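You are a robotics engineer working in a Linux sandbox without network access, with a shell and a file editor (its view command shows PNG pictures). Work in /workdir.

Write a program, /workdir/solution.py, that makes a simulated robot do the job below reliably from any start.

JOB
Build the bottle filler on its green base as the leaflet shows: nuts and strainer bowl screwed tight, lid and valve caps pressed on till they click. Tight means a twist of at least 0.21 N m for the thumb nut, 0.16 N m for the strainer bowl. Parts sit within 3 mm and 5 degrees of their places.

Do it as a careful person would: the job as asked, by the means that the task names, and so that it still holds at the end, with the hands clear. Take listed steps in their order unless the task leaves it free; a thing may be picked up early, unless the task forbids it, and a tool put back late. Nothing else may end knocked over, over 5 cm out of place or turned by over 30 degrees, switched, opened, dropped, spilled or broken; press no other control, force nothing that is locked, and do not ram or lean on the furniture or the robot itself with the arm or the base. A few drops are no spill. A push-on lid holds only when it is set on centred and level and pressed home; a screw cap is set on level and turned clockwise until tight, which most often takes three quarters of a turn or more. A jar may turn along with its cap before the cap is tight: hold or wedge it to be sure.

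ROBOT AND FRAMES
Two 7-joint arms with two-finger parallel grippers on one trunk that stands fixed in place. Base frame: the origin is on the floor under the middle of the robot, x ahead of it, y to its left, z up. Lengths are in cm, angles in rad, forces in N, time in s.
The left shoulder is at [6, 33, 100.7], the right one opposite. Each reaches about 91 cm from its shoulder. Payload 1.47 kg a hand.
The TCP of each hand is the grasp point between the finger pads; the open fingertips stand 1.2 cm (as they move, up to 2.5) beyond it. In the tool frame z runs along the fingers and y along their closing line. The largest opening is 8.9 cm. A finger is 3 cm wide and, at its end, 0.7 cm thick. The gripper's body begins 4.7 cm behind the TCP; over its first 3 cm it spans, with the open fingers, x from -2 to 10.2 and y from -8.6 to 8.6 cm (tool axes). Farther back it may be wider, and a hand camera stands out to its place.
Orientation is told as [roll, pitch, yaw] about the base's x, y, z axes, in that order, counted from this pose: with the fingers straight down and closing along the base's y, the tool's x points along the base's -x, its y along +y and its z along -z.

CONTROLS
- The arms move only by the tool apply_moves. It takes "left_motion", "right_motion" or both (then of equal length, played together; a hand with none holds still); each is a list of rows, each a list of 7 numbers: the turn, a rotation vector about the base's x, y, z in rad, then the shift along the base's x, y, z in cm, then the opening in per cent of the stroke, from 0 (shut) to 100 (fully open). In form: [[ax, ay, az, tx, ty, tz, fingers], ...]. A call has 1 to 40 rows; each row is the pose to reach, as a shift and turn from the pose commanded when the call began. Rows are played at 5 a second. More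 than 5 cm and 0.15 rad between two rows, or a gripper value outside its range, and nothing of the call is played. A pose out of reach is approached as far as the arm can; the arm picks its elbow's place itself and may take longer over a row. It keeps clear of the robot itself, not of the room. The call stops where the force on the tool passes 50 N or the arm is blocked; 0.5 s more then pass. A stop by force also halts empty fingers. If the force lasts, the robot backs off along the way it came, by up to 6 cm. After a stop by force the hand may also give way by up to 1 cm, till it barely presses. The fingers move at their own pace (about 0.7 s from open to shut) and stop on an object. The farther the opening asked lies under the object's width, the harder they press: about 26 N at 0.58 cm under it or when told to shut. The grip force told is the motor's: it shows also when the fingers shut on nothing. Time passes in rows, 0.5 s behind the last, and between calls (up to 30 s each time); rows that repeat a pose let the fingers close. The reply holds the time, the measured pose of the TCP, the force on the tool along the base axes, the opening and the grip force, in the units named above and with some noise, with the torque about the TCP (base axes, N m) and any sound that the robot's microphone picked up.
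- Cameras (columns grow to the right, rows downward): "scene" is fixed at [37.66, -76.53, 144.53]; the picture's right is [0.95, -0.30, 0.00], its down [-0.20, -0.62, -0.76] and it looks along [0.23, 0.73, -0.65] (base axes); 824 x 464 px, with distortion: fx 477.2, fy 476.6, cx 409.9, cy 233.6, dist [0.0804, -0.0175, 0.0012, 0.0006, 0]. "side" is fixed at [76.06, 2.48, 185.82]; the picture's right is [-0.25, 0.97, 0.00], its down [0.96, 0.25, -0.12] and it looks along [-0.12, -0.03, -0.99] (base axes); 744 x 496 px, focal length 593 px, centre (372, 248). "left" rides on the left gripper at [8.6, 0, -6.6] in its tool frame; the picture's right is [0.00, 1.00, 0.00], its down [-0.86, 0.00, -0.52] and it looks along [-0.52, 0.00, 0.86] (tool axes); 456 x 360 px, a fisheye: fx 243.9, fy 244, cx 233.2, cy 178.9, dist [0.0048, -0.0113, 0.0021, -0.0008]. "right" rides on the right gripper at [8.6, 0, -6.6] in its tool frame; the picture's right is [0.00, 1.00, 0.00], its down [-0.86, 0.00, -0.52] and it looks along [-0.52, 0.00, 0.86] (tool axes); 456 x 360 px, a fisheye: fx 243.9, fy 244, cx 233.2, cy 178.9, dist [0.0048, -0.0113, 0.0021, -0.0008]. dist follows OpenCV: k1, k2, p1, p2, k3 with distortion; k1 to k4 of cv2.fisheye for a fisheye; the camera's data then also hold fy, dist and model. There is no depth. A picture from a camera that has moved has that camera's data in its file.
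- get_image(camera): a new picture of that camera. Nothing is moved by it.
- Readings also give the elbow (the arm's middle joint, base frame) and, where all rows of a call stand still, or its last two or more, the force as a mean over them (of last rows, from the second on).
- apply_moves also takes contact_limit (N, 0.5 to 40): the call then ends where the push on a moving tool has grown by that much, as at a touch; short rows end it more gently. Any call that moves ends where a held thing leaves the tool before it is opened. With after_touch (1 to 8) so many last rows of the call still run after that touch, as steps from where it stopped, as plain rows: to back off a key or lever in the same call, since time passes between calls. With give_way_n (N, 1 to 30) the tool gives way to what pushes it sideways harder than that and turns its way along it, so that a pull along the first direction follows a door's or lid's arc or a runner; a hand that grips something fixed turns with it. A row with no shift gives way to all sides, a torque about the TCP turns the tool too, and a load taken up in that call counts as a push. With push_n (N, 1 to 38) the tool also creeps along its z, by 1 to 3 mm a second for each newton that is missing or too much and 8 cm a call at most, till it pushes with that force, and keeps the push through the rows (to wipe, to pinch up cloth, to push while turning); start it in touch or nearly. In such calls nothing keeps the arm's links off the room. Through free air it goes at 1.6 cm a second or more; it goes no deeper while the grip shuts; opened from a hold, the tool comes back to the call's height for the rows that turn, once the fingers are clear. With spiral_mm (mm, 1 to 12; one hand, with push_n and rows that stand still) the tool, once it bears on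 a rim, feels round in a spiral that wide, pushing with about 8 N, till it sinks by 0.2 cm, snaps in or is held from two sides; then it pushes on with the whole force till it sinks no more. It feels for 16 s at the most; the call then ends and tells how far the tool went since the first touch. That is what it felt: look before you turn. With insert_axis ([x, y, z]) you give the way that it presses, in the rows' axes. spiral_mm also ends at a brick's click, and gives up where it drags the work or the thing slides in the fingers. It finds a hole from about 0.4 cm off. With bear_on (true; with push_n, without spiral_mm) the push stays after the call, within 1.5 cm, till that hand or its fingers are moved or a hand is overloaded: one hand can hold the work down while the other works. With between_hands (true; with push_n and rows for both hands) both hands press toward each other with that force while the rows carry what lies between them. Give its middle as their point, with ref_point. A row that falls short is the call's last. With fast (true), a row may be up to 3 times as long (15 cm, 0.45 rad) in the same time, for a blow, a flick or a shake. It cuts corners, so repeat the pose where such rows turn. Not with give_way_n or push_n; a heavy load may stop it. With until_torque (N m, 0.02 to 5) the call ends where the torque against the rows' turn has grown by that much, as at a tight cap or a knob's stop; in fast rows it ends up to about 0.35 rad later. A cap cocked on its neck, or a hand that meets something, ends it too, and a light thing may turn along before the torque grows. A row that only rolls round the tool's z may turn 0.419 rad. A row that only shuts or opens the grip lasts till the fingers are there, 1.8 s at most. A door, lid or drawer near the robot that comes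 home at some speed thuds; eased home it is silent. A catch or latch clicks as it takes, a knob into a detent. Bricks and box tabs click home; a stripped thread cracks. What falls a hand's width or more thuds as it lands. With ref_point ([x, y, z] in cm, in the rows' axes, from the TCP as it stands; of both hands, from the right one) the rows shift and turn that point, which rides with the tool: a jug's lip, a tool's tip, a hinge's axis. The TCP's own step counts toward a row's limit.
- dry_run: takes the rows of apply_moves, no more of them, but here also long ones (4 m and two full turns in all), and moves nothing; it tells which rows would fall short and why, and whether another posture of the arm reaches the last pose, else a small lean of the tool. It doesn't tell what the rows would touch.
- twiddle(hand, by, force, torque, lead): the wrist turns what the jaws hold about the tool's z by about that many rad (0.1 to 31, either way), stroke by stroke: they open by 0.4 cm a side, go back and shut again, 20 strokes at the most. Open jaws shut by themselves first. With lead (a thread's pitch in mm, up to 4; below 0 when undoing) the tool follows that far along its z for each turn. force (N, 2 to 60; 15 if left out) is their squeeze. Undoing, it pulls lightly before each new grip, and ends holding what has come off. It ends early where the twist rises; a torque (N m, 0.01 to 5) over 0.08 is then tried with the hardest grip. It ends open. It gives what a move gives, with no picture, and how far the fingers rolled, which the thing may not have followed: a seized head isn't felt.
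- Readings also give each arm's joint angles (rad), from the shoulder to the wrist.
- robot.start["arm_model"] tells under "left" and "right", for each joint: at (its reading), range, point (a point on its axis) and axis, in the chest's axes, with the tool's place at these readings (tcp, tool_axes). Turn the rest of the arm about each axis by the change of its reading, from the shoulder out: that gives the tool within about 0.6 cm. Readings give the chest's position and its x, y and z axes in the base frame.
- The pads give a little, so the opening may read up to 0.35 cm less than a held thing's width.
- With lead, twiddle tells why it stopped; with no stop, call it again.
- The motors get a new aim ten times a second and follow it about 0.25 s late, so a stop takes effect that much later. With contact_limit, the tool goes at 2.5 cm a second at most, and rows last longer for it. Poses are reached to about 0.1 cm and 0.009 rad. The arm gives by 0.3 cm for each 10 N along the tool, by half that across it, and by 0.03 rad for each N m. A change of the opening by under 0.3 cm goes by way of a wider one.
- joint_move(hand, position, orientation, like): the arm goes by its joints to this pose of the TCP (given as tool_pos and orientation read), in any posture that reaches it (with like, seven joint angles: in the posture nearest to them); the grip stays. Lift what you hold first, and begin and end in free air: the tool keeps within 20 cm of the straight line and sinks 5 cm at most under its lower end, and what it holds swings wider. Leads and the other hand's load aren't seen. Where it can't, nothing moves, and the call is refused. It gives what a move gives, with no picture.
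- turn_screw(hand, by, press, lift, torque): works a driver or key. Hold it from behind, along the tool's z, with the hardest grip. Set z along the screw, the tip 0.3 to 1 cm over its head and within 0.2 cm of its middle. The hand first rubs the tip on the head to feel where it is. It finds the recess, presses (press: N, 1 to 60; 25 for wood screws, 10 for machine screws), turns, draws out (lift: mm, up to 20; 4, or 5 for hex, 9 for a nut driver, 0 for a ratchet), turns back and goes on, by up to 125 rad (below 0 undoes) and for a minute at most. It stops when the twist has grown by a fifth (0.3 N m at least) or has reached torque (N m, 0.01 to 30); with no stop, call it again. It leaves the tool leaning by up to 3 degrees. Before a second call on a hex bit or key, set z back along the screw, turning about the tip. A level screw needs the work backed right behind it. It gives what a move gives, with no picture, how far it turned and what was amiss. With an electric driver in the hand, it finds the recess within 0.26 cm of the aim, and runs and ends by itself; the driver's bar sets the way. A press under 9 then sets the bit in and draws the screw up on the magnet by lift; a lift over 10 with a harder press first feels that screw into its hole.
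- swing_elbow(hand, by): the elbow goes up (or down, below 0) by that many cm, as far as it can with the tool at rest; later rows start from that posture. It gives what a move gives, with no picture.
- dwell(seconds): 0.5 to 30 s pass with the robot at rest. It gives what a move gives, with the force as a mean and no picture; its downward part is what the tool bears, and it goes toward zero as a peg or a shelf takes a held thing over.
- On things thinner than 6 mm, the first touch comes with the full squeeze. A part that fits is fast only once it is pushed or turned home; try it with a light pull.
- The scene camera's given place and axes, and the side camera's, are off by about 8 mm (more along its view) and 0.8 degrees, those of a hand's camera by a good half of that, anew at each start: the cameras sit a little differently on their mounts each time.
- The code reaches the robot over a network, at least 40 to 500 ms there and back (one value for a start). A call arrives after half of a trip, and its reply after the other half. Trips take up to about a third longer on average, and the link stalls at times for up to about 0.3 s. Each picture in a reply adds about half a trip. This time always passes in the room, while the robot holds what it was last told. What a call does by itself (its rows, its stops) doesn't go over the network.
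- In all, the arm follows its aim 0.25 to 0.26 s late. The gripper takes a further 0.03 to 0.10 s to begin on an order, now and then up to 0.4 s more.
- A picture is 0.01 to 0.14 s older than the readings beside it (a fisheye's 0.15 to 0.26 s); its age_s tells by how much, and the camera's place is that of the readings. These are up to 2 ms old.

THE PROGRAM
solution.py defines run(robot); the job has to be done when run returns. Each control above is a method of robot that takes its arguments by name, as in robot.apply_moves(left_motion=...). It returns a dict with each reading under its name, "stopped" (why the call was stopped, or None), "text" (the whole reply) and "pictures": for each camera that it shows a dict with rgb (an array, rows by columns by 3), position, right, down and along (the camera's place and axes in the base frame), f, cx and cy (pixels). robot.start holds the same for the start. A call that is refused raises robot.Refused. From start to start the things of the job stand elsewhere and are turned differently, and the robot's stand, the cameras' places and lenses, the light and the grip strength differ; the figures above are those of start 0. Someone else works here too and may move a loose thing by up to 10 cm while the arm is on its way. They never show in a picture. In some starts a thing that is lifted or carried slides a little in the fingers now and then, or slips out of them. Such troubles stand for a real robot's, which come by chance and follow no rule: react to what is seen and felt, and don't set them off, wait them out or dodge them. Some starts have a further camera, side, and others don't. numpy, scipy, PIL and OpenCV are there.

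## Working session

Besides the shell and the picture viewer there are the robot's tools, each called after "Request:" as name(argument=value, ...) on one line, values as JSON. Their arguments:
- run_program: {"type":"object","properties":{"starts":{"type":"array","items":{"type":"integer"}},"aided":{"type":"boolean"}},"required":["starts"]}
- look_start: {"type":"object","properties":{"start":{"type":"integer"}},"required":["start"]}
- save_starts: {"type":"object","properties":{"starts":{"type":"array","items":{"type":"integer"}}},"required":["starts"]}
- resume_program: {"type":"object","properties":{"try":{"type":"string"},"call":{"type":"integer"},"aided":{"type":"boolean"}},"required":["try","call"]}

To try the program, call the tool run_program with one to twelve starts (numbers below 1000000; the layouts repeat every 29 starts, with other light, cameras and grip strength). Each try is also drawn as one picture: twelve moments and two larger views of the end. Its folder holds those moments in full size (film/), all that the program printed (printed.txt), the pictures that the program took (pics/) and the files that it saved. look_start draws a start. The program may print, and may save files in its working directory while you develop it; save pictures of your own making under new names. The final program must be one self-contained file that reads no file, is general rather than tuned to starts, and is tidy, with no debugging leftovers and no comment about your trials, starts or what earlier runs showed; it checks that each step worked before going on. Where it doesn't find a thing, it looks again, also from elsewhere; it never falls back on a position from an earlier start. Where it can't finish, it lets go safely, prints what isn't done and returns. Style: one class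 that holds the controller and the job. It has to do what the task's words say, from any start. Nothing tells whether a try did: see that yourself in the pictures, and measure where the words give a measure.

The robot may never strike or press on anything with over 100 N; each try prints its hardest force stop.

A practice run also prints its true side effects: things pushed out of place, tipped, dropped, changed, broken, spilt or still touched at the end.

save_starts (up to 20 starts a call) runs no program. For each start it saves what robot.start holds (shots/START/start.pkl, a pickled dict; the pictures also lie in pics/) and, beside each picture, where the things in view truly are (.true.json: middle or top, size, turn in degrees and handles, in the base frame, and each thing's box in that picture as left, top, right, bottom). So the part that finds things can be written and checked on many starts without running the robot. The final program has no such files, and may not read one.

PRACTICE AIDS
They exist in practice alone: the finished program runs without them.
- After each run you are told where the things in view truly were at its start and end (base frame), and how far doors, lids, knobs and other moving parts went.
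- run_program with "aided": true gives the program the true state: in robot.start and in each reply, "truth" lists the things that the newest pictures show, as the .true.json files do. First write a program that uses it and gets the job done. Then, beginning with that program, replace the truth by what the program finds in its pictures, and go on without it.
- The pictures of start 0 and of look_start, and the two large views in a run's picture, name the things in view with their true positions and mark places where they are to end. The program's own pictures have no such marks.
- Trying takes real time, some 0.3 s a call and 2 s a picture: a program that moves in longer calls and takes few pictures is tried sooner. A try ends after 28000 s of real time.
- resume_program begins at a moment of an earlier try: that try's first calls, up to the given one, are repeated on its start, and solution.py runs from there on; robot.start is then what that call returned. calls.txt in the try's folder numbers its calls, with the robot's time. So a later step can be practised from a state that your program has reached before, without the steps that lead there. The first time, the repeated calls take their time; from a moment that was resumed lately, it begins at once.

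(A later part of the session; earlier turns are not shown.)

```bash
cd /workdir; cat src/c_move.py
```

```text
    # ---------------------------------------------------------------- reach and clearance

    def spare_reach(self, hand, pose):
        """How much farther from the shoulder the arm could hold this pose."""
        wrist = place(pose, WRIST) - self.shoulder[hand]
        along = wrist @ pose[:3, 2]
        return 64.9 - np.hypot(along, np.sqrt(wrist @ wrist - along ** 2) - 7.6)

    def within_reach(self, hand, pose, spare):
        inward = (self.shoulder[hand] - pose[:3, 3]) * (1, 1, 0)
        inward /= np.linalg.norm(inward)
        for _ in range(4):
            lack = spare - self.spare_reach(hand, pose)
            if lack <= 0:
                break
            pose = shifted(pose, inward * lack)
        return pose

    def gaps(self, pose, solids, points, skip=None):
        """The distances from a body at this pose to the bench and its wall, and to each thing near it."""
        points, back = place(pose, points), inverse(pose)
        low, high = points.min(0) - 4, points.max(0) + 4
        gaps = [min(points[:, 2].min() - self.bench, WALL - points[:, 1].max())]
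        for thing in self.things:
            middle, half = place(thing.pose, thing.kind.middle), np.abs(thing.pose[:3, :3]) @ thing.kind.half
            if thing is skip or (middle + half < low).any() or (middle - half > high).any():
                continue
            local = place(inverse(thing.pose), points)
            local = local[(np.abs(local - thing.kind.middle) < thing.kind.half + 4).all(1)]
            if len(local):
                gaps.append(min(distance(thing.kind.solids, local).min(),
                                distance(solids, place(back @ thing.pose, thing.kind.skin)).min()))
        return np.array(gaps)

    def clearance(self, hand, pose, load=None):
        """How near the hand, and its load, would come to anything at this pose."""
        if load is None:
            return self.gaps(pose, *hand_shape(self.opening[hand])).min()
        thing = load.thing
        return min(self.gaps(pose, *hand_shape(thing.kind.width), thing).min(),
                   self.gaps(pose @ load.grip, thing.kind.solids, thing.kind.skin, thing).min())

    # ---------------------------------------------------------------- moving

    def call(self, control, **arguments):
        """Calls the robot and keeps track of what the hand holds."""
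        reply = self.reading = getattr(self.robot, control)(**arguments)
        self.snapped |= bool(re.search(r"heard:.*(snap|click)", reply["text"]))
        if self.held:
            hand, thing = self.held.hand, self.held.thing
            thing.pose = self.measured(hand) @ self.held.grip
            if "left the tool" in reply["text"] or reply[hand + "_grip_width"] < self.held.width - 0.5:
                self.lose_held()
        return reply

    def lose_held(self):
        held, self.held = self.held, None
        print("The", held.thing.kind.name, "slipped out of the fingers.")
        self.note("slipped", held.thing)
        held.thing.missed = Record(near=held.thing.pose[:2, 3], seats=[held.origin, held.seat])
        held.thing.pose, held.thing.trace = held.origin.pose, None
        self.lose_aim(held.hand)
        self.grip(held.hand, held.width + SPREAD)
        self.rise(held.hand, 4.0)

    @staticmethod
    def miss(thing):
        thing.missed = Record(near=thing.pose[:2, 3], seats=[new_seat(thing.pose, thing.sunk)])

    def lose_aim(self, hand):
        self.aim[hand], self.samples[hand] = self.measured(hand), 1

    def mind_elbow(self, hand, poses):
        """Near the wall the left elbow may swing out into it, so it is lifted back every few rows.
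        Says how many of these rows may be played at once."""
        if hand == "right" or len(poses) < 5 or max(place(pose, WRIST)[1] for pose in poses) < WALL - 24:
            return len(poses)
        if self.reading["left_elbow"][1] > WALL - 18:
            self.note("elbow", self.reading["left_elbow"], self.measured(hand))
            self.call("swing_elbow", hand=hand, by=10)
            self.note("elbow", self.reading["left_elbow"], self.measured(hand), self.reading["left_joint angles"])
        return int(np.clip((WALL - 8 - self.reading["left_elbow"][1]) / 2, 3, len(poses)))

    def play(self, hand, poses, **options):
        """Plays the poses as rows. Says whether they were played to their end with nothing lost."""
        while poses:
            count, held = 22 if options else self.mind_elbow(hand, poses[:22]), self.held
            part, poses = poses[:count], poses[count:]
            rows = [[*step_to(self.aim[hand], pose).tolist(), 100 * self.opening[hand] / STROKE] for pose in part]
            reply = self.call("apply_moves", **{hand + "_motion": rows}, **options)
            if reply["stopped"] or "out of reach" in reply["text"] or held is not self.held:
                self.lose_aim(hand)
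                return False
            self.aim[hand] = part[-1]
        return True

    def settle(self, hand, pose):
        """Comes to rest at a pose nearby, and learns from the reading what pose is really commanded."""
        if not self.play(hand, between(self.aim[hand], pose, 1.0) + [pose]):
            return False
        self.samples[hand] = min(self.samples[hand] + 1, 5)
        self.aim[hand] = stepped(pose, step_to(pose, self.measured(hand)) / self.samples[hand])
        return True

    def grip(self, hand, opening):
        self.opening[hand] = round(float(np.clip(opening, 0, STROKE)), 2)
        self.play(hand, [self.aim[hand]] * 2)

    def lower(self, hand, pose, force, pace=0.4):
        """Goes straight to the pose until it meets something. Says whether the way was free."""
        return self.play(hand, between(self.aim[hand], pose, pace) + [pose], contact_limit=force)

    def rise(self, hand, by):
        """Goes straight up, or with an empty hand along its fingers' way out. Where the arm is too short for
        that, an empty hand leans; else it stops lower."""
        start = self.aim[hand]
        yaw, tilt, roll = tool_angles(start)
        out, leans = (UP, [0]) if self.held else (way_out(start), range(0, 22, 3))
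        goals = [tool_frame(start[:3, 3] + out * by, yaw, tilt + lean, roll) for lean in leans]
        goals += [shifted(start, out * less) for less in np.arange(by, 0, -0.2)]
        goal = next((goal for goal in goals if self.spare_reach(hand, goal) > 0.3), start)
        return self.play(hand, between(start, goal, 1.2) + [goal])

    def ways(self, hand, start, goal, spare, load):
        """Ways to the goal, as lists of corners, the cheapest first. Height costs more than a detour."""
        ways = [[]]
        for level in np.arange(min(start[2, 3], goal[2, 3]), self.bench + 44, 3.0):
            over = [shifted(pose, UP * max(0.0, level - pose[2, 3])) for pose in (start, goal)]
            ways += [over[:1], over[1:], over]
            for aside in ((-6, 0, 0), (-11, 0, 0), (-20, 0, 0), (6, 0, 0), (0, 7, 0), (0, -7, 0)):
                near = [shifted(pose, aside) for pose in over]
                ways += [[over[0], near[0], over[1]], [over[0], near[1], over[1]], [over[0], *near, over[1]],
                         [near[0], over[1]], near]
        ways = [[start] + [self.within_reach(hand, pose, spare) for pose in way] + [goal] for way in ways]

        def cost(way):
            corners = np.array([pose[:3, 3] for pose in way])
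            over_edge = load is not None and corners[:, 0].min() < min(start[0, 3], goal[0, 3], FRONT + 5)
            return (np.linalg.norm(np.diff(corners, axis=0), axis=1).sum() + corners[:, 2].max() + 0.5 * len(way)
                    + 100 * over_edge + 1000 * (corners[1:, 0].min() < 38))

        return sorted(ways, key=cost)

    def route(self, hand, start, goal, load):
        """The poses along a short way that is clear and within reach, or None."""
        spare = min(2.0, self.spare_reach(hand, start), self.spare_reach(hand, goal))
        ends = [(pose[:3, 3], self.clearance(hand, pose, load)) for pose in (start, goal)]
        known = {}

        def is_clear(pose, margin):
            needed = min([margin] + [gap - 0.25 + 0.25 * np.linalg.norm(pose[:3, 3] - at) for at, gap in ends])
            return self.clearance(hand, pose, load) > needed

        def leg_is_clear(a, b, margin):
            key = a.tobytes(), b.tobytes(), margin
            if key not in known:
                poses = between(a, b, min(1.5, 1.5 * margin), 0.07)
                known[key] = all(is_clear(self.within_reach(hand, poses[index], spare), margin)
                                 for index in self.random.permutation(len(poses)))
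            return known[key]

        ways = self.ways(hand, start, goal, spare, load)
        for margin in (3.0, 2.0, 1.0, 0.6)[load is None:]:
            for way in ways:
                legs = [(a, b) for a, b in zip(way, way[1:]) if not np.allclose(a, b)]
                if all(leg_is_clear(a, b, margin) for a, b in legs):
                    path = [start]
                    for a, b in legs:
                        for pose in between(a, b, 3.0 if load else 4.4):
                            path += between(path[-1], self.within_reach(hand, pose, spare), 4.8, 0.148)
                        path.append(path[-1])
                    return path[1:]
        return None

    def travel(self, hand, goal):
        """Takes the empty hand to the goal, rising first if it is hemmed in. Says whether it got there."""
        path = self.route(hand, self.aim[hand], goal, None)
        if path is None and self.clearance(hand, self.aim[hand]) < 2 and self.rise(hand, 3.0):
            path = self.route(hand, self.aim[hand], goal, None)
        return path is not None and self.play(hand, path) and self.settle(hand, goal)

    def rest_pose(self, hand):
        return tool_frame(self.shoulder[hand] * (1, 1.25, 0) + (47, 0, self.bench + 31), 180)

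    def elbow_turn(self, hand):
        """How far the elbow has wandered from its place on top of the arm, in rad."""
        return abs(self.reading[hand + "_joint angles"][2])

    def straighten(self, hand):
        """Goes to the rest pose by the joints, which brings the elbow back on top."""
        self.call("joint_move", hand=hand, position=self.rest_pose(hand)[:3, 3].tolist(),
                  orientation=[0, 0, np.pi], like=[0, 0.2, 0, 1.7, 0, 1.7, 0])
        self.lose_aim(hand)

    def park(self, hand):
        goal = self.rest_pose(hand)
        there = np.linalg.norm(goal[:3, 3] - self.aim[hand][:3, 3]) < 3 or self.travel(hand, goal)
        if not there:
            self.rise(hand, 3.0)
            self.travel(hand, self.within_reach(hand, tool_frame([*self.aim[hand][:2, 3], goal[2, 3]], 180), 6.0))
            if self.aim[hand][2, 3] < goal[2, 3] - 1:
                raise RuntimeError(f"the {hand} hand can't get clear")
        if not there or self.elbow_turn(hand) > 0.25:
            self.straighten(hand)

    def take_over(self, hand, opening):
        """Clears the bench for one hand, and makes that hand ready."""
        self.park(HANDS[1 - HANDS.index(hand)])
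        if self.elbow_turn(hand) > 0.7:
            self.park(hand)
        self.opening[hand] = round(opening, 2)

    # ---------------------------------------------------------------- looking about

    def look_at(self, hand, target, yaw=180, away=34.0, slant=26, high=0.08):
        """A picture of a point from the clear and reachable place that is nearest to a yaw and a tilt, or None."""
        self.take_over(hand, STROKE)
        options = [(turn, tilt) for turn in range(90, 271, 30) for tilt in (15, 25, 35, 45, 55)]
        for turn, tilt in sorted(options, key=lambda option: abs(option[0] - yaw) + 2 * abs(option[1] - slant)):
            pose = tool_frame((0, 0, 0), turn, tilt)
            eye = pose @ self.mount[hand]
            pose = shifted(pose, target - place(eye, (0, -high * away, away)))
            if self.spare_reach(hand, pose) > 2 and self.clearance(hand, pose) > 2.5 and self.travel(hand, pose):
                return self.look(hand)
        return None

    def look_round(self, target, away):
        """Pictures of a point from above and, at a slant, from three sides."""
        hand = "left" if target[1] > 0 else "right"
        views = [self.look_at(hand, target, yaw, away, slant, high)
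                 for yaw, slant, high in ((180, 25, 0.08), (90, 55, 0.25), (180, 55, 0.25), (270, 55, 0.25))]
        return [view for view in views if view]

    def sweep(self, yaw):
        """Pictures that cover the bench."""
        views = []
        for hand, side, targets in (("left", 1, ((62, 34), (77, 28), (78, 4), (60, 2))),
                                    ("right", -1, ((62, -40), (66, -22), (78, -6)))):
            views += [self.look_at(hand, np.array([x, y, self.bench]), 180 + side * (yaw - 180)) for x, y in targets]
        return [view for view in views if view]

    def search(self, views, wanted):
        """Finds things in the views, and sweeps the bench from other sides for those that don't show."""
        for yaw in (None, 120, 240, 180):
            if yaw:
                views[:] = self.sweep(yaw)
            lacking = [sort.name for sort, count in wanted if not self.find(views, sort, count)]
            if not lacking:
                return
        raise RuntimeError("can't find the " + ", ".join(lacking))

    def fill_rack(self):
        rack = self.all_of(RACK)[0]
        self.things += [new_thing(sort, rack.pose @ frame(at), sunk) for sort, at, sunk in RACK_SLOTS]

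    def survey(self):
        """Calibrates the cameras and finds everything on the bench."""
        for hand in HANDS:
            self.straighten(hand)
        views = self.sweep(180)
        self.search(views, [(BASE, 1), (RACK, 1)])
        self.base = self.all_of(BASE)[0]
        self.fill_rack()
        close = []
        for hand, side in (("right", -1), ("left", 1)):
            self.take_over(hand, STROKE)
            for x, y, z, yaw, tilt in ((0, 11, 16, -90, 30), (0, 7, 13, -10, 25), (-4.5, 7, 14, 60, 0),
                                       (-6.5, 5, 16, 120, -20)):
                if self.travel(hand, tool_frame(place(self.base.pose, (x, side * y, z)), 180 + side * yaw, tilt)):
                    close.append(self.look(hand))
        self.calibrate(views + close)
        for hand in HANDS:
            self.aim[hand] = shifted(self.aim[hand], self.arm_error[hand])
        self.things = [self.base]
        self.search(views, [(LEAFLET, 1), (RACK, 1)])
        self.fill_rack()
        self.search(views, LOOSE)

    def take_stock(self, view):
        """Marks the loose things that this view doesn't show where they were."""
        for thing in self.things:
            if not thing.built and not thing.missed:
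                share = self.colour_share(view, thing, thing.pose)
                if share is not None and share < 0.2 and self.confirm([view], thing) is None:
                    self.note("missed", thing, share)
                    self.miss(thing)

    def confirm(self, views, thing, by_edges_alone=0.68):
        """The pose of a thing near where it is thought to be, if edges and colour bear it out."""
        result = self.fit_shifted(views, thing)
        shares = [self.colour_share(view, thing, result.pose) for view in views]
        share = max((share for share in shares if share is not None), default=0.0)
        self.note("confirm", thing, result, share)
        return result.pose if result.agree > (0.52 if share > 0.35 else by_edges_alone) else None

    def try_seats(self, views, thing):
        """Looks whether a missed thing stands in one of the holders where it may be."""
        for seat in thing.missed.seats:
            sunken = new_thing(thing.kind, shifted(seat.pose, -seat.drop * UP), seat.depth + seat.drop)
            pose = self.confirm(views, sunken, 1.0) if seat.depth else None
            if pose is not None:
                thing.pose, thing.sunk, thing.missed = pose, sunken.sunk, None
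                return

    def look_for(self, thing):
        """Looks for a missed thing round where it was, then farther and farther off. What shows only at the
        edge of the pictures is looked at again from near by."""
        places = sorted(((x, y) for x in (59, 79) for y in (-40, -14, 12, 36)),
                        key=lambda at: np.linalg.norm(at - thing.missed.near))
        places.insert(0, thing.missed.near)
        for _ in range(12):
            x, y = places.pop(0)
            views = self.look_round(np.array([np.clip(x, FRONT + 5, FRONT + 30), y, self.bench + 2]), 27.0)
            for view in views:
                self.take_stock(view)
            self.note("CASE", thing, len(views))
            self.checkpoint()
            for other in self.things:
                if other.missed:
                    self.try_seats(views, other)
            if not thing.missed:
                return
            pose = self.find_anyhow(views, thing)
            middle = None if pose is None else place(pose, thing.kind.middle)[:2]
            if middle is not None and np.linalg.norm(middle - (x, y)) < 9:
                thing.pose, thing.sunk, thing.missed = pose, 0.0, None
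                return
            if middle is not None:
                places.insert(0, middle)
            if not places:
                break
        raise RuntimeError("can't find the " + thing.kind.name)

    def find_missed(self):
        while any(thing.missed for thing in self.things):
            thing = next(thing for thing in self.things if thing.missed)
            self.look_for(thing)
            self.note("found", thing)
```

```bash
cd /workdir; sed -n 1,270p src/d_job.py
```

```text
    # ---------------------------------------------------------------- choosing grasps

    @staticmethod
    def grasps(thing, seat):
        """Tool poses in the thing's frame that suit how it rests now and how it is to rest, each with a price,
        the cheapest first. A thing that has fallen over is built in only once it stands again."""
        sort, leans = thing.kind, np.array([lean_of(thing.pose), lean_of(seat.pose)])
        _, _, middle, _, length, half, _ = sort.solids[0]
        if leans.max() < 45:
            found = [(top_grasp(sort.width, sort.hold_above, tilt), (tilt / 16) ** 2) for tilt in seat.tilts]
            offsets = [] if seat.depth else [0.8, -0.8] + [share * length for share in (0.55, -0.55) if length > 5]
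            found += [(shifted(grasp, (by, 0, 0)), price + 3) for by in offsets for grasp, price in found[::2]]
        elif length > 5 or (seat.depth and sort is not SPOUT):
            found = []
        else:
            end = np.eye(4)
            if leans.max() > 150:
                end, middle, leans = frame((0, 0, sort.height), (180, 0, 0)), sort.height - middle, 180 - leans
            low = 0.3 + seat.depth if leans.min() < 45 else -9.0
            heights = {middle + side * max(0.0, half - 1.4) for side in (-1, 0, 1)}
            found = [(end @ side_grasp(sort.width, low, side * tilt, height, past),
                      (((tilt - leans) / 35) ** 2).sum() + abs(height - middle) / 1.5 + 3 * (past < 0.5))
                     for tilt in (30, 45, 58, 70, 80, 90, 100, 110, 122, 135, 150) for side in (1, -1)
                     for height in heights for past in (min(sort.width / 2 - 0.35, 1.3), 0.4)]
        return sorted(found, key=lambda option: option[1])

    @staticmethod
    def headroom(thing, pose, tool):
        """How far the open hand has to rise until its fingertips are clear of the thing's top."""
        tips = place(tool, hand_shape(thing.kind.width + SPREAD)[1])[:, 2].min()
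        return place(pose, thing.kind.skin)[:, 2].max() - tips + 1.0

    def stance_cost(self, hand, thing, pose, grasp, depth):
        """How awkward it is for the open hand to stand round the thing at this pose and to rise from there."""
        tool, before = pose @ grasp, thing.pose
        if abs(tool[2, 1]) > 0.52 or tool[2, 2] > -0.1:
            return np.inf
        yaw, tilt, roll = tool_angles(tool)
        spare = min(self.spare_reach(hand, shifted(tool, UP * up)) for up in (0, depth + 0.8))
        if abs(yaw - 180) > 130 or abs(roll) > 32 or tilt < -40 or spare < 0.5:
            return np.inf
        rise = way_out(tool) * max(depth + 0.8, self.headroom(thing, pose, tool))
        spare = min(spare, self.spare_reach(hand, shifted(tool, rise)))
        cost = 0.5 * max(0.0, 3 - spare) ** 2 + abs(yaw - 180) / 300 + (roll / 10) ** 2
        thing.pose = pose
        for share in (0, 0.35, 0.7, 1):
            gaps = self.gaps(shifted(tool, rise * share), *hand_shape(thing.kind.width + SPREAD))
            cost += (np.maximum(0, 1.8 - gaps) ** 2).sum() / (1 + 3 * share) if gaps.min() > 0.1 else np.inf
            if np.isinf(cost):
                break
        thing.pose = before
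        return cost

    def can_carry(self, plan):
        start = shifted(plan.thing.pose, UP * (plan.thing.sunk + 1.5)) @ plan.grasp
        goal = shifted(plan.seat.pose @ plan.turn, UP * (plan.seat.depth + 0.8)) @ plan.grasp
        load = Record(thing=plan.thing, grip=inverse(plan.grasp))
        return self.route(plan.hand, self.within_reach(plan.hand, start, 0.3), goal, load) is not None

    def plan(self, thing, seat, whim=0.0, takes=None):
        """The cheapest way to take the thing and put it in the seat, or None. A whim varies the choice.
        takes keeps the costs of taking it from one call to the next."""
        sort, options, takes = thing.kind, [], {} if takes is None else takes
        yaws = np.arange(0, 360, 10) if sort.turns is None else np.unique((90 + np.array(sort.turns + (180,))) % 360)
        turn, spins = (yaws[None] - yaws[:, None]) % 360, np.array([frame(turn=(0, 0, yaw)) for yaw in yaws])

        def first_sound(limit):
            options.sort(key=lambda option: option.cost)
            while options and options[0].cost < limit:
                option = options.pop(0)
                if self.can_carry(option):
                    return option
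            return None

        for grasp, price in self.grasps(thing, seat):
            best = first_sound(price + 4)
            if best:
                return best
            grasps = spins @ grasp
            for hand in seat.hands:
                key = hand, grasp.tobytes()
                if key not in takes:
                    takes[key] = np.array([self.stance_cost(hand, thing, thing.pose, each, thing.sunk) for each in grasps])
                if np.isinf(takes[key].min()):
                    continue
                put = np.array([self.stance_cost(hand, thing, seat.pose, each, seat.depth) for each in grasps])
                cost = takes[key][:, None] + put + np.minimum(turn, 360 - turn) / 300 + price
                cost += whim * (self.random.random() + self.random.random((len(yaws), 1)) + self.random.random(len(yaws)))
                if sort.turns is not None:
                    cost[~np.isin(turn, sort.turns)] = np.inf
                i, k = np.unravel_index(cost.argmin(), cost.shape)
                options.append(Record(thing=thing, hand=hand, grasp=grasps[i], seat=seat, cost=cost[i, k],
                                      turn=frame(turn=(0, 0, turn[i, k]))))
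        return first_sound(np.inf)

    def free_spots(self, thing, hands, rest):
        """Places on the bench, well apart, with room for the thing resting so. Those come first that are
        near, and that one of these hands reaches from straight above."""
        spots, chosen = [], []
        for x in np.arange(FRONT + 6, FRONT + 16, 3.0):
            for y in np.arange(-50, 44, 2.5):
                pose = frame((x, y, self.bench)) @ rest
                room = min(self.gaps(pose, thing.kind.solids, thing.kind.skin, thing)[1:], default=5.0)
                spare = max(self.spare_reach(hand, tool_frame((x, y, self.bench + 8), 180)) for hand in hands)
                if room > 3.0 and (x < 62 or abs(y) > 24):
                    away = np.linalg.norm(pose[:2, 3] - thing.pose[:2, 3])
                    spots.append((away + 30 * max(0.0, 5 - room) + 100 * (spare < 4) + 10 * (x < FRONT + 8), pose))
        for _, pose in sorted(spots, key=lambda spot: spot[0]):
            if all(np.linalg.norm(pose[:2, 3] - other[:2, 3]) > 7 for other in chosen):
                chosen.append(pose)
        return chosen

    def better_seats(self, thing, hands):
        """Where a thing can go that can't be built in from where it is: upright if it can be, else lying in
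        the open, from where it can be stood up, or at least into the open."""
        sort, lean = thing.kind, lean_of(thing.pose)
        if sort is SPOUT:
            for slot in self.all_of(RACK)[0].pose @ [frame(at) for part, at, _ in RACK_SLOTS if part is SPOUT]:
                if all(np.linalg.norm(other.pose[:3, 3] - slot[:3, 3]) > 2 for other in self.all_of(SPOUT)):
                    yield new_seat(slot, 6.0)
        elif lean < 125:
            yield from (new_seat(spot) for spot in self.free_spots(thing, hands, np.eye(4))[:8])
        for rest in sort.leans[1:]:
            if lean > max(30, rest - 45):
                spots = [self.free_spots(thing, hands, frame(turn=(0, 0, yaw)) @ resting(sort, rest))[:5]
                         for yaw in ((90, -90, 180) if rest < 180 else (0,))]
                yield from (new_seat(spot) for spot in chain(*zip(*spots)))

    # ---------------------------------------------------------------- taking and putting

    def pick(self, plan):
        """Looks at the thing from above, grips it and lifts it. Says whether the hand holds it."""
        hand, thing, sort = plan.hand, plan.thing, plan.thing.kind
        expected = thing.pose
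        above = way_out(expected @ plan.grasp) * max(3.0, self.headroom(thing, expected, expected @ plan.grasp))
        self.take_over(hand, sort.width + SPREAD)
        if not self.travel(hand, self.within_reach(hand, shifted(expected @ plan.grasp, above), 0.5)):
            return False
        view = self.look(hand)
        self.take_stock(view)
        pose = None if thing.missed else self.confirm([view], thing)
        if pose is None:
            self.miss(thing)
            return False
        thing.pose = pose
        self.note("pick", hand, thing)
        if any(other.missed for other in self.things) or np.abs(step_to(expected, thing.pose)[3:]).max() > 1.0:
            return False
        pose = thing.pose @ plan.grasp
        if not (self.settle(hand, self.within_reach(hand, shifted(pose, above), 0.3)) and self.lower(hand, pose, 8, 0.5)):
            self.rise(hand, above[2])
            return False
        self.settle(hand, pose)
        if not self.take_hold(plan):
            self.grip(hand, sort.width + SPREAD)
            self.rise(hand, above[2])
            return False
        self.rise(hand, thing.sunk + 1.5)
        thing.sunk = 0.0
        return self.held is not None

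    def take_hold(self, plan):
        """Shuts the fingers on the thing. Says whether their opening and a picture show it held as planned."""
        hand, thing, pose = plan.hand, plan.thing, plan.thing.pose
        self.grip(hand, thing.kind.width - 0.9)
        width, view = self.reading[hand + "_grip_width"], self.look(hand)
        _, turn, _, x, _, z = step_to(np.eye(4), inverse(self.tool(view)) @ pose @ plan.grasp)
        self.held = Record(thing=thing, hand=hand, grip=nudge([x, 0, z, 0, turn, 0]) @ inverse(plan.grasp),
                           width=width, seat=plan.seat, origin=new_seat(pose, thing.sunk))
        seen = self.fit_held(view)
        self.note("gripped", width, self.reading[hand + "_finger_force"], thing, seen)
        if abs(width - thing.kind.width + 0.1) > 0.35 or (seen.agree < 0.52 and seen.count > 30):
            self.held = None
            return False
        thing.pose = self.tool(view) @ self.held.grip
        thing.trace = self.traced(view, thing, seen.pose)
        return True

    def fit_held(self, view, slide=0.0):
        """Fits the held thing, which can only slide and turn between the pads, near this much lower down."""
        thing, tool = self.held.thing, self.tool(view)
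        axes = tool @ frame((0, 0, fingertip(thing.kind.width) - 0.7))
        doubt = np.array([0.35, 0.02, 0.3, 0, 0.12, 0] if slide else [0.2, 0.02, 0.25, 0, 0.04, 0])
        return self.fit([view], thing, doubt, axes, shifted(tool @ self.held.grip, -slide * UP), loyal=0.08)

    def check_grip(self):
        """Measures how the thing sits in the fingers now. Says whether that is as before."""
        held = self.held
        view = self.look(held.hand)
        result = self.fit_held(view)
        if result.agree < 0.68:
            slid = max((self.fit_held(view, slide) for slide in np.arange(0.01, 3.2, 0.4)), key=lambda fit: fit.agree)
            result = slid if slid.agree > result.agree + 0.08 else result
        grip = inverse(self.tool(view)) @ result.pose
        change = step_to(held.grip, grip)
        self.note("held", held.thing, self.reading[held.hand + "_grip_width"], change * (57, 57, 57, 1, 1, 1), result.agree)
        if result.agree < 0.4 or (np.linalg.norm(change[3:]) < 0.2 and np.linalg.norm(change[:3]) < 0.04):
            return True
        held.grip, held.thing.pose = grip, result.pose
        return False

    def carry(self, hand, pose):
        """Carries the held thing to a pose. It may slide on the way, so the grip is checked before each
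        narrow stretch, and those are gone by feel. Says whether it got there."""
        path = None
        for _ in range(9):
            if not self.check_grip() or path is None:
                path = self.route(hand, self.aim[hand], pose @ inverse(self.held.grip), self.held)
            done = False
            if path:
                near = np.array([self.clearance(hand, step, self.held) < 2.5 for step in [self.aim[hand]] + path])
                narrow = near[:-1] | near[1:]
                head = np.append(narrow, False).argmin()
                tail = head + np.append(narrow[head:], True).argmax()
                done = self.play(hand, path[:head], contact_limit=6) and self.play(hand, path[head:tail])
                path = path[tail:]
            if done and not path:
                return True
            if not done:
                path = None
                if not self.held or not self.rise(hand, 1.5):
                    break
        return False

    def seating(self, seat):
        """How high the held thing stands over its seat, whether it is level with it, and whether it is in."""
        self.check_grip()
        pose = self.held.thing.pose
        height, level = pose[2, 3] - seat.pose[2, 3], lean_of(inverse(seat.pose) @ pose) < (1.5 if seat.tray else 5.0)
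        return height, level, self.snapped or (level and -0.4 - seat.drop < height <= seat.slack)

    def put(self, plan):
        """Carries the held thing to its seat and sets it in, feeling for the way if it meets a rim."""
        hand, seat, thing = plan.hand, plan.seat, plan.thing
        goal, self.held.seat, self.snapped = seat.pose @ plan.turn, seat, False

        def tool_at(height):
            return shifted(goal, UP * height) @ inverse(self.held.grip)

        if not (self.carry(hand, shifted(goal, UP * (seat.depth + 0.8))) and self.settle(hand, self.aim[hand])):
            return False
        for _ in range(4):
            self.check_grip()
            if not self.settle(hand, tool_at(seat.depth + 0.5)):
                return False
            self.lower(hand, tool_at(-0.6), 5, 0.2)
            if not self.held:
                return False
            self.note("down", thing, step_to(goal, thing.pose) * (57, 57, 57, 1, 1, 1), self.reading[hand + "_wrist_force"])
            height, level, seated = self.seating(seat)
            if not seat.depth and level:
                return True
            if level and height > seat.slack and not seated:
                self.play(hand, [self.aim[hand]] * 2, push_n=8, spiral_mm=5, insert_axis=[0, 0, -1])
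                self.lose_aim(hand)
                if not self.held:
                    return False
                self.note("felt", thing, step_to(goal, thing.pose) * (57, 57, 57, 1, 1, 1), self.reading[hand + "_wrist_force"])
                height, level, seated = self.seating(seat)
                if seated:
                    self.settle(hand, stepped(self.aim[hand], step_to(self.aim[hand], tool_at(max(height, 0))) / 2))
            if seated:
                return self.held is not None
            if seat.tray and not level:
                low_end = thing.pose[:3, 2] * (1, 1, 0)
                goal = shifted(goal, 0.15 * low_end / np.linalg.norm(low_end))
            if not self.rise(hand, seat.depth + 0.8 - height):
                return False
        return False
```

```bash
cd /workdir; sed -n 270,500p src/d_job.py; cat src/z_dev.py
```

```text
        return False

    def let_go(self, hand, thing, seat):
        """Opens the hand, lifts it clear and measures how the thing stands in its seat."""
        self.held, thing.trace, thing.sunk = None, None, seat.depth
        thing.pose = shifted(seat.pose, (thing.pose[:3, 3] - seat.pose[:3, 3]) * (0.5, 0.5, 0))
        self.grip(hand, thing.kind.width + SPREAD)
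        self.rise(hand, max(3.0, self.headroom(thing, thing.pose, self.aim[hand])))
        self.settle(hand, self.aim[hand])
        thing.pose = shifted(thing.pose, -seat.drop * UP)
        view = self.look(hand)
        turning = 0.01 * (thing.kind.turns is not None or lean_of(seat.pose) > 45)
        level = self.fit([view], thing, np.array([0.12, 0.12, 0, 0, 0, turning]))
        free = self.fit([view], thing, np.array([0.2, 0.2, 0.2, 0.02, 0.02, turning]), start=level.pose)
        self.note("placed", thing, level, free, seat.pose)
        if seat.tray and lean_of(free.pose) > 1.6 and free.agree > max(level.agree + 0.15, 0.58):
            thing.pose = free.pose
        elif level.agree > 0.45 and free.agree > 0.58:
            thing.pose = level.pose
        else:
            self.miss(thing)

    def put_away(self, plan):
        """Sets a thing that didn't go into its seat down again, resting as it was taken."""
        thing = plan.thing
        for seat in self.better_seats(thing, [plan.hand]):
            for yaw in sorted(thing.kind.turns or range(0, 360, 30), key=lambda yaw: min(yaw, 360 - yaw)):
                other = Record(thing=thing, hand=plan.hand, seat=seat, turn=frame(turn=(0, 0, yaw)))
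                grasp = other.turn @ inverse(self.held.grip)
                if self.stance_cost(plan.hand, thing, seat.pose, grasp, seat.depth) < np.inf:
                    if self.put(other):
                        self.let_go(plan.hand, thing, seat)
                    if not self.held:
                        return
                    break
        raise RuntimeError("can't set the " + thing.kind.name + " down")

    def carry_out(self, plan):
        """Moves a thing as planned and fastens it. Says whether it is then seen in its seat."""
        thing, seat = plan.thing, plan.seat
        self.note("plan", plan.hand, thing, thing.pose @ plan.grasp, seat.pose @ plan.turn @ plan.grasp, plan.cost)
        if not (self.pick(plan) and self.put(plan)):
            if self.held:
                self.put_away(plan)
            return False
        self.checkpoint(plan=plan)
        unfastened = new_seat(shifted(seat.pose, UP * (thing.pose[2, 3] - seat.pose[2, 3])), seat.depth)
        fast = seat.fasten is None or seat.fasten(plan)
        if not thing.missed:
            self.let_go(plan.hand, thing, seat if fast else unfastened)
        self.find_missed()
        off = inverse(seat.pose) @ shifted(thing.pose, seat.drop * UP)
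        return fast and np.linalg.norm(off[:3, 3]) < 0.4 and lean_of(off) < 1.6

    def rearrange(self, thing, hands, whim):
        """Moves a thing to a handier place for these hands, or else a loose thing that is in the way.
        Says whether the thing then stands upright there."""
        def gap(other):
            return distance(other.kind.solids, place(inverse(other.pose) @ thing.pose, thing.kind.skin)).min()

        loose = sorted((other for other in self.things if not other.built and not other.sunk), key=gap)
        for other in [thing] + [other for other in loose if other is not thing and gap(other) < 5]:
            takes = {}
            for seat in self.better_seats(other, hands if other is thing else HANDS):
                plan = self.plan(other, seat, whim, takes)
                if plan:
                    return self.carry_out(plan) and other is thing and lean_of(thing.pose) < 45
        raise RuntimeError("can't get hold of the " + thing.kind.name)

    def install(self, sort, seat):
        """Takes a loose thing of this sort and builds it in. Once one is chosen, it stays with that one."""
        self.find_missed()
        loose, whim = self.all_of(sort, built=False), 0.0
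        for _ in range(12):
            plans = [self.plan(thing, seat, whim) for thing in loose if lean_of(thing.pose) < 45]
            plan = min(filter(None, plans), key=lambda plan: plan.cost, default=None)
            if plan and self.carry_out(plan):
                plan.thing.built = True
                return
            loose = [plan.thing if plan else min(loose, key=lambda thing: thing.pose[0, 3])]
            whim = 0.0 if not plan and self.rearrange(loose[0], seat.hands, whim) else min(whim + 0.5, 2.0)
            self.find_missed()
        raise RuntimeError("can't fit the " + sort.name)

    # ---------------------------------------------------------------- fastening

    def twiddle(self, hand, by, pitch, **options):
        """Turns what is between the jaws along its thread. Says how far, and whether the twist stopped it."""
        text = self.call("twiddle", hand=hand, by=by, force=20, lead=10 * pitch * np.sign(by), **options)["text"]
        self.lose_aim(hand)
        self.note("twiddle", self.measured(hand), self.reading[hand + "_grip_width"])
        rolled = re.search(r"rolled: *(-?[\d.]+)", text)
        return abs(float(rolled.group(1))) if rolled else 0.0, "rose to the torque" in text

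    def screw_tight(self, torque, pitch, thread, plan):
        """Turns the held part down its thread. Says whether it went all the way and then took the torque
        twice running. If not, it is undone again."""
        hand, thing = plan.hand, plan.thing
        bottom = np.array([*thing.pose[:2, 3], plan.seat.pose[2, 3] + plan.grasp[2, 3]])
        self.held, travel, stops = None, 0.0, 0
        self.grip(hand, thing.kind.width + SPREAD)
        while stops < 2 and travel < 1.8 * thread:
            self.settle(hand, tool_frame(bottom + UP * max(0.0, thread - travel), tool_angles(self.aim[hand])[0]))
            rolled, stopped = self.twiddle(hand, 14, pitch, torque=torque)
            stops = (stops if rolled < 1.5 else 0) + stopped
            travel += pitch * max(rolled, 0.0 if stopped else 4.0) / (2 * np.pi)
        tight = stops == 2 and travel > 0.75 * thread
        if not tight:
            self.twiddle(hand, -min(31.0, 2 * np.pi * travel / pitch + 3), pitch)
            self.grip(hand, thing.kind.width + SPREAD)
        self.settle(hand, tool_frame(self.aim[hand][:3, 3], 180))
        return tight

    def press_home(self, plan):
        """Presses the held part down; if the grip is too weak for that, with the fingertips on its top.
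        Says whether it was heard to snap on."""
        hand, thing, sort = plan.hand, plan.thing, plan.thing.kind
        for force in (12, 20):
            if self.held and not self.snapped:
                self.lower(hand, shifted(self.aim[hand], -0.7 * UP), force, 0.1)
                self.note("pressed", thing, self.reading[hand + "_wrist_force"], self.reading[hand + "_finger_force"])
        if self.held and not self.snapped:
            self.held = None
            yaw, tilt, _ = tool_angles(self.aim[hand])
            top = sort.solids[0, 2] + sort.solids[0, 5]
            over = frame(plan.seat.pose[:3, 3], (0, 0, yaw)) @ top_grasp(0.4 * sort.width, top + 1.0, tilt)
            self.grip(hand, sort.width + SPREAD)
            if self.settle(hand, over):
                self.grip(hand, 0.4 * sort.width)
                self.lower(hand, shifted(over, -2.0 * UP), 25, 0.1)
                self.note("fingertips", self.measured(hand), over, self.reading[hand + "_wrist_force"])
                self.settle(hand, over)
        return self.snapped

    # ---------------------------------------------------------------- the job

    def built_at(self, sort, y):
        """The built thing of this sort that is nearest to this place along the base."""
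        at = place(self.base.pose, (0, y, 0))
        return min(self.all_of(sort, built=True), key=lambda thing: np.linalg.norm(thing.pose[:2, 3] - at[:2]))

    def toward_plan(self, pose, y):
        """The pose drawn a little toward its place on the base, so that the play of the parts doesn't add up."""
        return shifted(pose, (place(self.base.pose, (0, y, 0)) - pose[:3, 3]) * (0.35, 0.35, 0))

    def add(self, sort, holder, y, offset, z, depth, **options):
        """Builds a part in at this place along the base: at an offset and a height on its holder."""
        self.install(sort, new_seat(self.toward_plan(self.built_at(holder, y).pose @ frame((0, offset, z)), y),
                                    depth, **options))

    def fetch_nuts(self):
        """Brings the nuts to the front while the way over the base is still open."""
        for nut, hand in zip(sorted(self.all_of(NUT), key=lambda nut: -nut.pose[1, 3]), HANDS):
            for attempt in range(10):
                self.find_missed()
                if self.rearrange(nut, [hand], 0.3 * attempt):
                    break

    def add_manifold(self):
        left, right = (place(self.toward_plan(self.built_at(COLUMN, y).pose, y), (0, 0, 13)) for y in SOCKETS.values())
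        yaw = np.degrees(np.arctan2(right[0] - left[0], left[1] - right[1]))
        self.install(MANIFOLD, new_seat(frame((left + right) / 2, (0, 0, yaw)), 4.0))

    def steps(self):
        """The job in the leaflet's order: what is to be done, and how."""
        middle = STATIONS[1]
        yield "survey", self.survey
        yield "drip pan", partial(self.add, PAN, BASE, middle, middle, PLATE, 0.55, slack=0.3, tray=True)
        yield "bottle nest", partial(self.add, NEST, PAN, middle, 0, 0.4, 1.4, tray=True)
        for y in STATIONS:
            yield "bottle", partial(self.add, BOTTLE, NEST, y, y - middle, 0.4, 2.4)
        yield "fetching the nuts", self.fetch_nuts
        for y in SOCKETS.values():
            yield "column", partial(self.add, COLUMN, BASE, y, y, PLATE, 3.2)
        yield "manifold", self.add_manifold
        for hand, y in SOCKETS.items():
            yield "thumb nut", partial(self.add, NUT, COLUMN, y, 0, 15.55, 1.45, hands=[hand], tilts=[0], slack=1.2,
                                       fasten=partial(self.screw_tight, 0.3, 0.125, 0.76))
        yield "strainer bowl", partial(self.add, BOWL, MANIFOLD, INLET, INLET, 2.55, 1.25, hands=["left"], tilts=[0],
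                                       slack=0.95, fasten=partial(self.screw_tight, 0.24, 0.2, 0.6))
        yield "strainer", partial(self.add, STRAINER, BOWL, INLET, 0, 3.3, 2.6, slack=0.8, drop=1.35)
        yield "lid", partial(self.add, LID, BOWL, INLET, 0, 5.1, 0.9, slack=0.55, fasten=self.press_home)
        for y in STATIONS[::-1]:
            yield "spout", partial(self.add, SPOUT, MANIFOLD, y, y, 2.55 - 6.0, 6.0)
        for y in STATIONS[::-1]:
            yield "valve cap", partial(self.add, CAP, SPOUT, y, 0, 7.4, 1.2, slack=0.6, fasten=self.press_home)
        yield "last look", self.inspect

    def inspect(self):
        """Looks the finished filler over from the front. Parts that other parts hide were checked as they went in."""
        views = [self.look_at(hand, place(self.base.pose, (0, y, 12)), 180, 28.0, 55) for hand, y in zip(HANDS, (6, -6))]
        views = [view for view in views if view]
        for thing in self.things:
            if thing.kind.width:
                result = self.fit(views, thing, np.array([0.1, 0.1, 0.1, 0, 0, 0]))
                self.note("inspected", thing, result)
                if result.count > 40 and result.agree < 0.4:
                    print("The", thing.kind.name, "doesn't show in its place.")

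    def withdraw(self):
        """Sets down what is still held, and takes the hands clear."""
        if self.held:
            hand, thing = self.held.hand, self.held.thing
            self.lower(hand, shifted(self.aim[hand], UP * (self.bench - 0.5 - thing.pose[2, 3])), 4)
            self.held = None
            self.grip(hand, thing.kind.width + SPREAD)
        for hand in HANDS:
            self.park(hand)

    def work(self):
        """Does the job. Where it can't finish, it lets go safely and prints what isn't done."""
        steps = list(self.steps())
        try:
            for _, step in steps[self.done:]:
                step()
                self.done += 1
                self.checkpoint()
            print("Done: the bottle filler is built.")
        except Exception as trouble:
            self.note("Trace", __import__("traceback").format_exc()[-500:])
            print(f"Not done ({trouble}):", ", ".join(name for name, _ in steps[self.done:]))
        try:
            self.withdraw()
        except Exception as trouble:
            print(f"Not done ({trouble}): taking the hands clear")


def run(robot):
    BottleFiller(robot).work()


# ---- development only
import pickle, base64, time as _time, warnings; warnings.simplefilter("ignore")
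np.set_printoptions(suppress=True, precision=2, linewidth=220)
QUIET = {"candidate", "view"}
def _show(x):
    if isinstance(x, Record):
        if hasattr(x, "kind"): return "%s %s%s" % (x.kind.name, _show(x.pose), _true(x))
        return "[%s agree %.2f n %d%s]" % (_show(x.pose), x.agree, x.count, " col %.2f shown %.2f" % (x.colour, x.shown) if hasattr(x, "colour") else "")
    if isinstance(x, np.ndarray) and x.shape == (4, 4):
        if x[2, 2] < -0.3: return "%s ytr %s" % (x[:3, 3], np.round(tool_angles(x), 1))
        return "%s rpy %s" % (x[:3, 3], np.round(Rotation.from_matrix(x[:3, :3]).as_euler("xyz", degrees=True), 1))
    if isinstance(x, float): return "%.2f" % x
    return str(x)
TRUTH = {"now": [], "all": {}}
NAMES = {'sample bottle': 'bottle', 'filler column': 'column', 'filling spout': 'spout'}
def _true(x):
    c = place(x.pose, (0, 0, x.kind.height / 2))
    ts = [t for t in TRUTH["now"] if NAMES.get(t["name"], t["name"]) == x.kind.name]
    if not ts: return ""
    t = min(ts, key=lambda t: np.linalg.norm(c - t["centre"]))
    d = t["centre"] - c
    return " {T%s y%.0f t%s}" % (d, t["yaw"] + 90, t.get("tilt")) if np.linalg.norm(d) < 12 else ""
def print(*a):
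    import builtins
    with open("log.txt", "a") as f: builtins.print(*a, file=f)
    if str(a[0]).startswith(("The", "Trace", "cpu", "Not", "Done")): builtins.print(*a)
if "geo" in globals(): del print
def _note(self, *a):
    if a[0] not in QUIET: print("#%d" % getattr(self.robot, "n", 0), "%.0fs" % (self.reading or {}).get("time_s", 0), *[_show(x) for x in a])
BottleFiller.note = _note
KINDS = {k.name: k for k in (BASE, LEAFLET, RACK, PAN, NEST, BOTTLE, COLUMN, MANIFOLD, NUT, BOWL, STRAINER, LID, SPOUT, CAP)}
class Spy:
    def __init__(s, r, n=0): s.r = r; s.n = n; s.start = s.last = r.start; s.Refused = r.Refused
    def __getattr__(s, name):
        f = getattr(s.r, name)
        def g(**k):
            s.n += 1
            out = f(**k)
            if name == "get_image" and out.get("truth") is not None:
                t = out["truth"]; TRUTH["now"] = t["things"] if isinstance(t, dict) else t
                with open("truth.pkl", "ab") as ff: pickle.dump((s.n, TRUTH["now"]), ff)
            if name == "get_image":
                h = k["camera"]
                with open("views.pkl", "ab") as ff: pickle.dump((s.n, [s.last[h + x] for x in ("_tool_pos", "_orientation", "_grip_width")]), ff)
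            else:
                s.last = out
                with open("arms.pkl", "ab") as ff: pickle.dump((s.n, {k: v for k, v in out.items() if k not in ("pictures", "truth")}), ff)
                extra = [l for l in out["text"].split("\n") if not l.startswith(("left", "right", "chest", "time_s"))]
                if extra: print("#%d   > %s" % (s.n, " | ".join(extra)))
            return out
        return g
class _P(pickle.Pickler):
    def persistent_id(s, o):
        if isinstance(o, Record) and hasattr(o, "hold_above"): return o.name
        if isinstance(o, BottleFiller): return "self"
        if type(o).__name__ == "method": return "method " + o.__name__
class _U(pickle.Unpickler):
    def persistent_load(s, n): return getattr(s.j, n[7:]) if n.startswith("method ") else KINDS[n]
def _checkpoint(self, **extra):
    d = {k: v for k, v in self.__dict__.items() if k not in ("robot", "reading", "views")}
    d["dev"] = extra
    if hasattr(self.robot, "n"):
        try:
            with open("state_%04d.pkl" % self.robot.n, "wb") as f: _P(f).dump(d)
        except Exception as e: print("Trace checkpoint", e)
BottleFiller.checkpoint = _checkpoint
def _upto(self, n):
    for _, step in list(self.steps())[self.done:n]:
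        step(); self.done += 1; self.checkpoint()
BottleFiller.upto = _upto
_carry = BottleFiller.carry
def _dropping(self, hand, pose):
    thing = self.held.thing
    todo = getattr(self, "drop", {}).get(thing.kind.name)
    if todo and not getattr(thing, "dropped", False):
        share = todo.pop(0); thing.dropped = True
        if share is not None:
            path = self.route(hand, self.aim[hand], pose @ inverse(self.held.grip), self.held)
            k = max(1, int(share * len(path)))
            if k > 3: self.play(hand, path[:k - 3])
            part = path[max(0, k - 3):k + 3]
            rows = [[*step_to(self.aim[hand], p).tolist(), 100 * (self.opening[hand] if i < len(part) - 4 else thing.kind.width + 1.2) / STROKE] for i, p in enumerate(part)]
            self.call("apply_moves", **{hand + "_motion": rows})
            self.note("DROPPED", thing)
            if self.held: self.lose_held()
            self.checkpoint()
            return False
    return _carry(self, hand, pose)
BottleFiller.carry = _dropping
def _chaos(self, n, **drop):
    if drop: self.drop = {k.replace("_", " "): list(v) for k, v in drop.items()}
    for name, step in list(self.steps())[self.done:n]:
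        try: step()
        except Exception as e:
            import traceback; print("Trace %d " % self.robot.n + name + " " + traceback.format_exc()[-300:])
            self.checkpoint()
            if self.held: self.withdraw()
            self.things = [t for t in self.things if not t.missed]
        self.done += 1; self.checkpoint()
BottleFiller.chaos = _chaos
def restore(robot, blob):
    import io
    j = BottleFiller.__new__(BottleFiller)
    u = _U(io.BytesIO(blob)); u.j = j; j.__dict__.update(u.load()); j.robot = robot; j.reading = robot.start
    return j
RESUME = None
FRESH = "j.work()"
def run(robot):
    if RESUME:
        j = restore(Spy(robot, RESUME[0]), base64.b64decode(RESUME[1]))
        code = RESUME[2]
    else:
        j = BottleFiller(Spy(robot)); code = FRESH
    try:
        exec(code, {**globals(), "j": j})
    except Exception:
        import traceback; print("Trace " + traceback.format_exc()[-600:]); j.checkpoint()
    print("cpu", _time.process_time(), "sim", j.reading["time_s"], "calls", j.robot.n)
```

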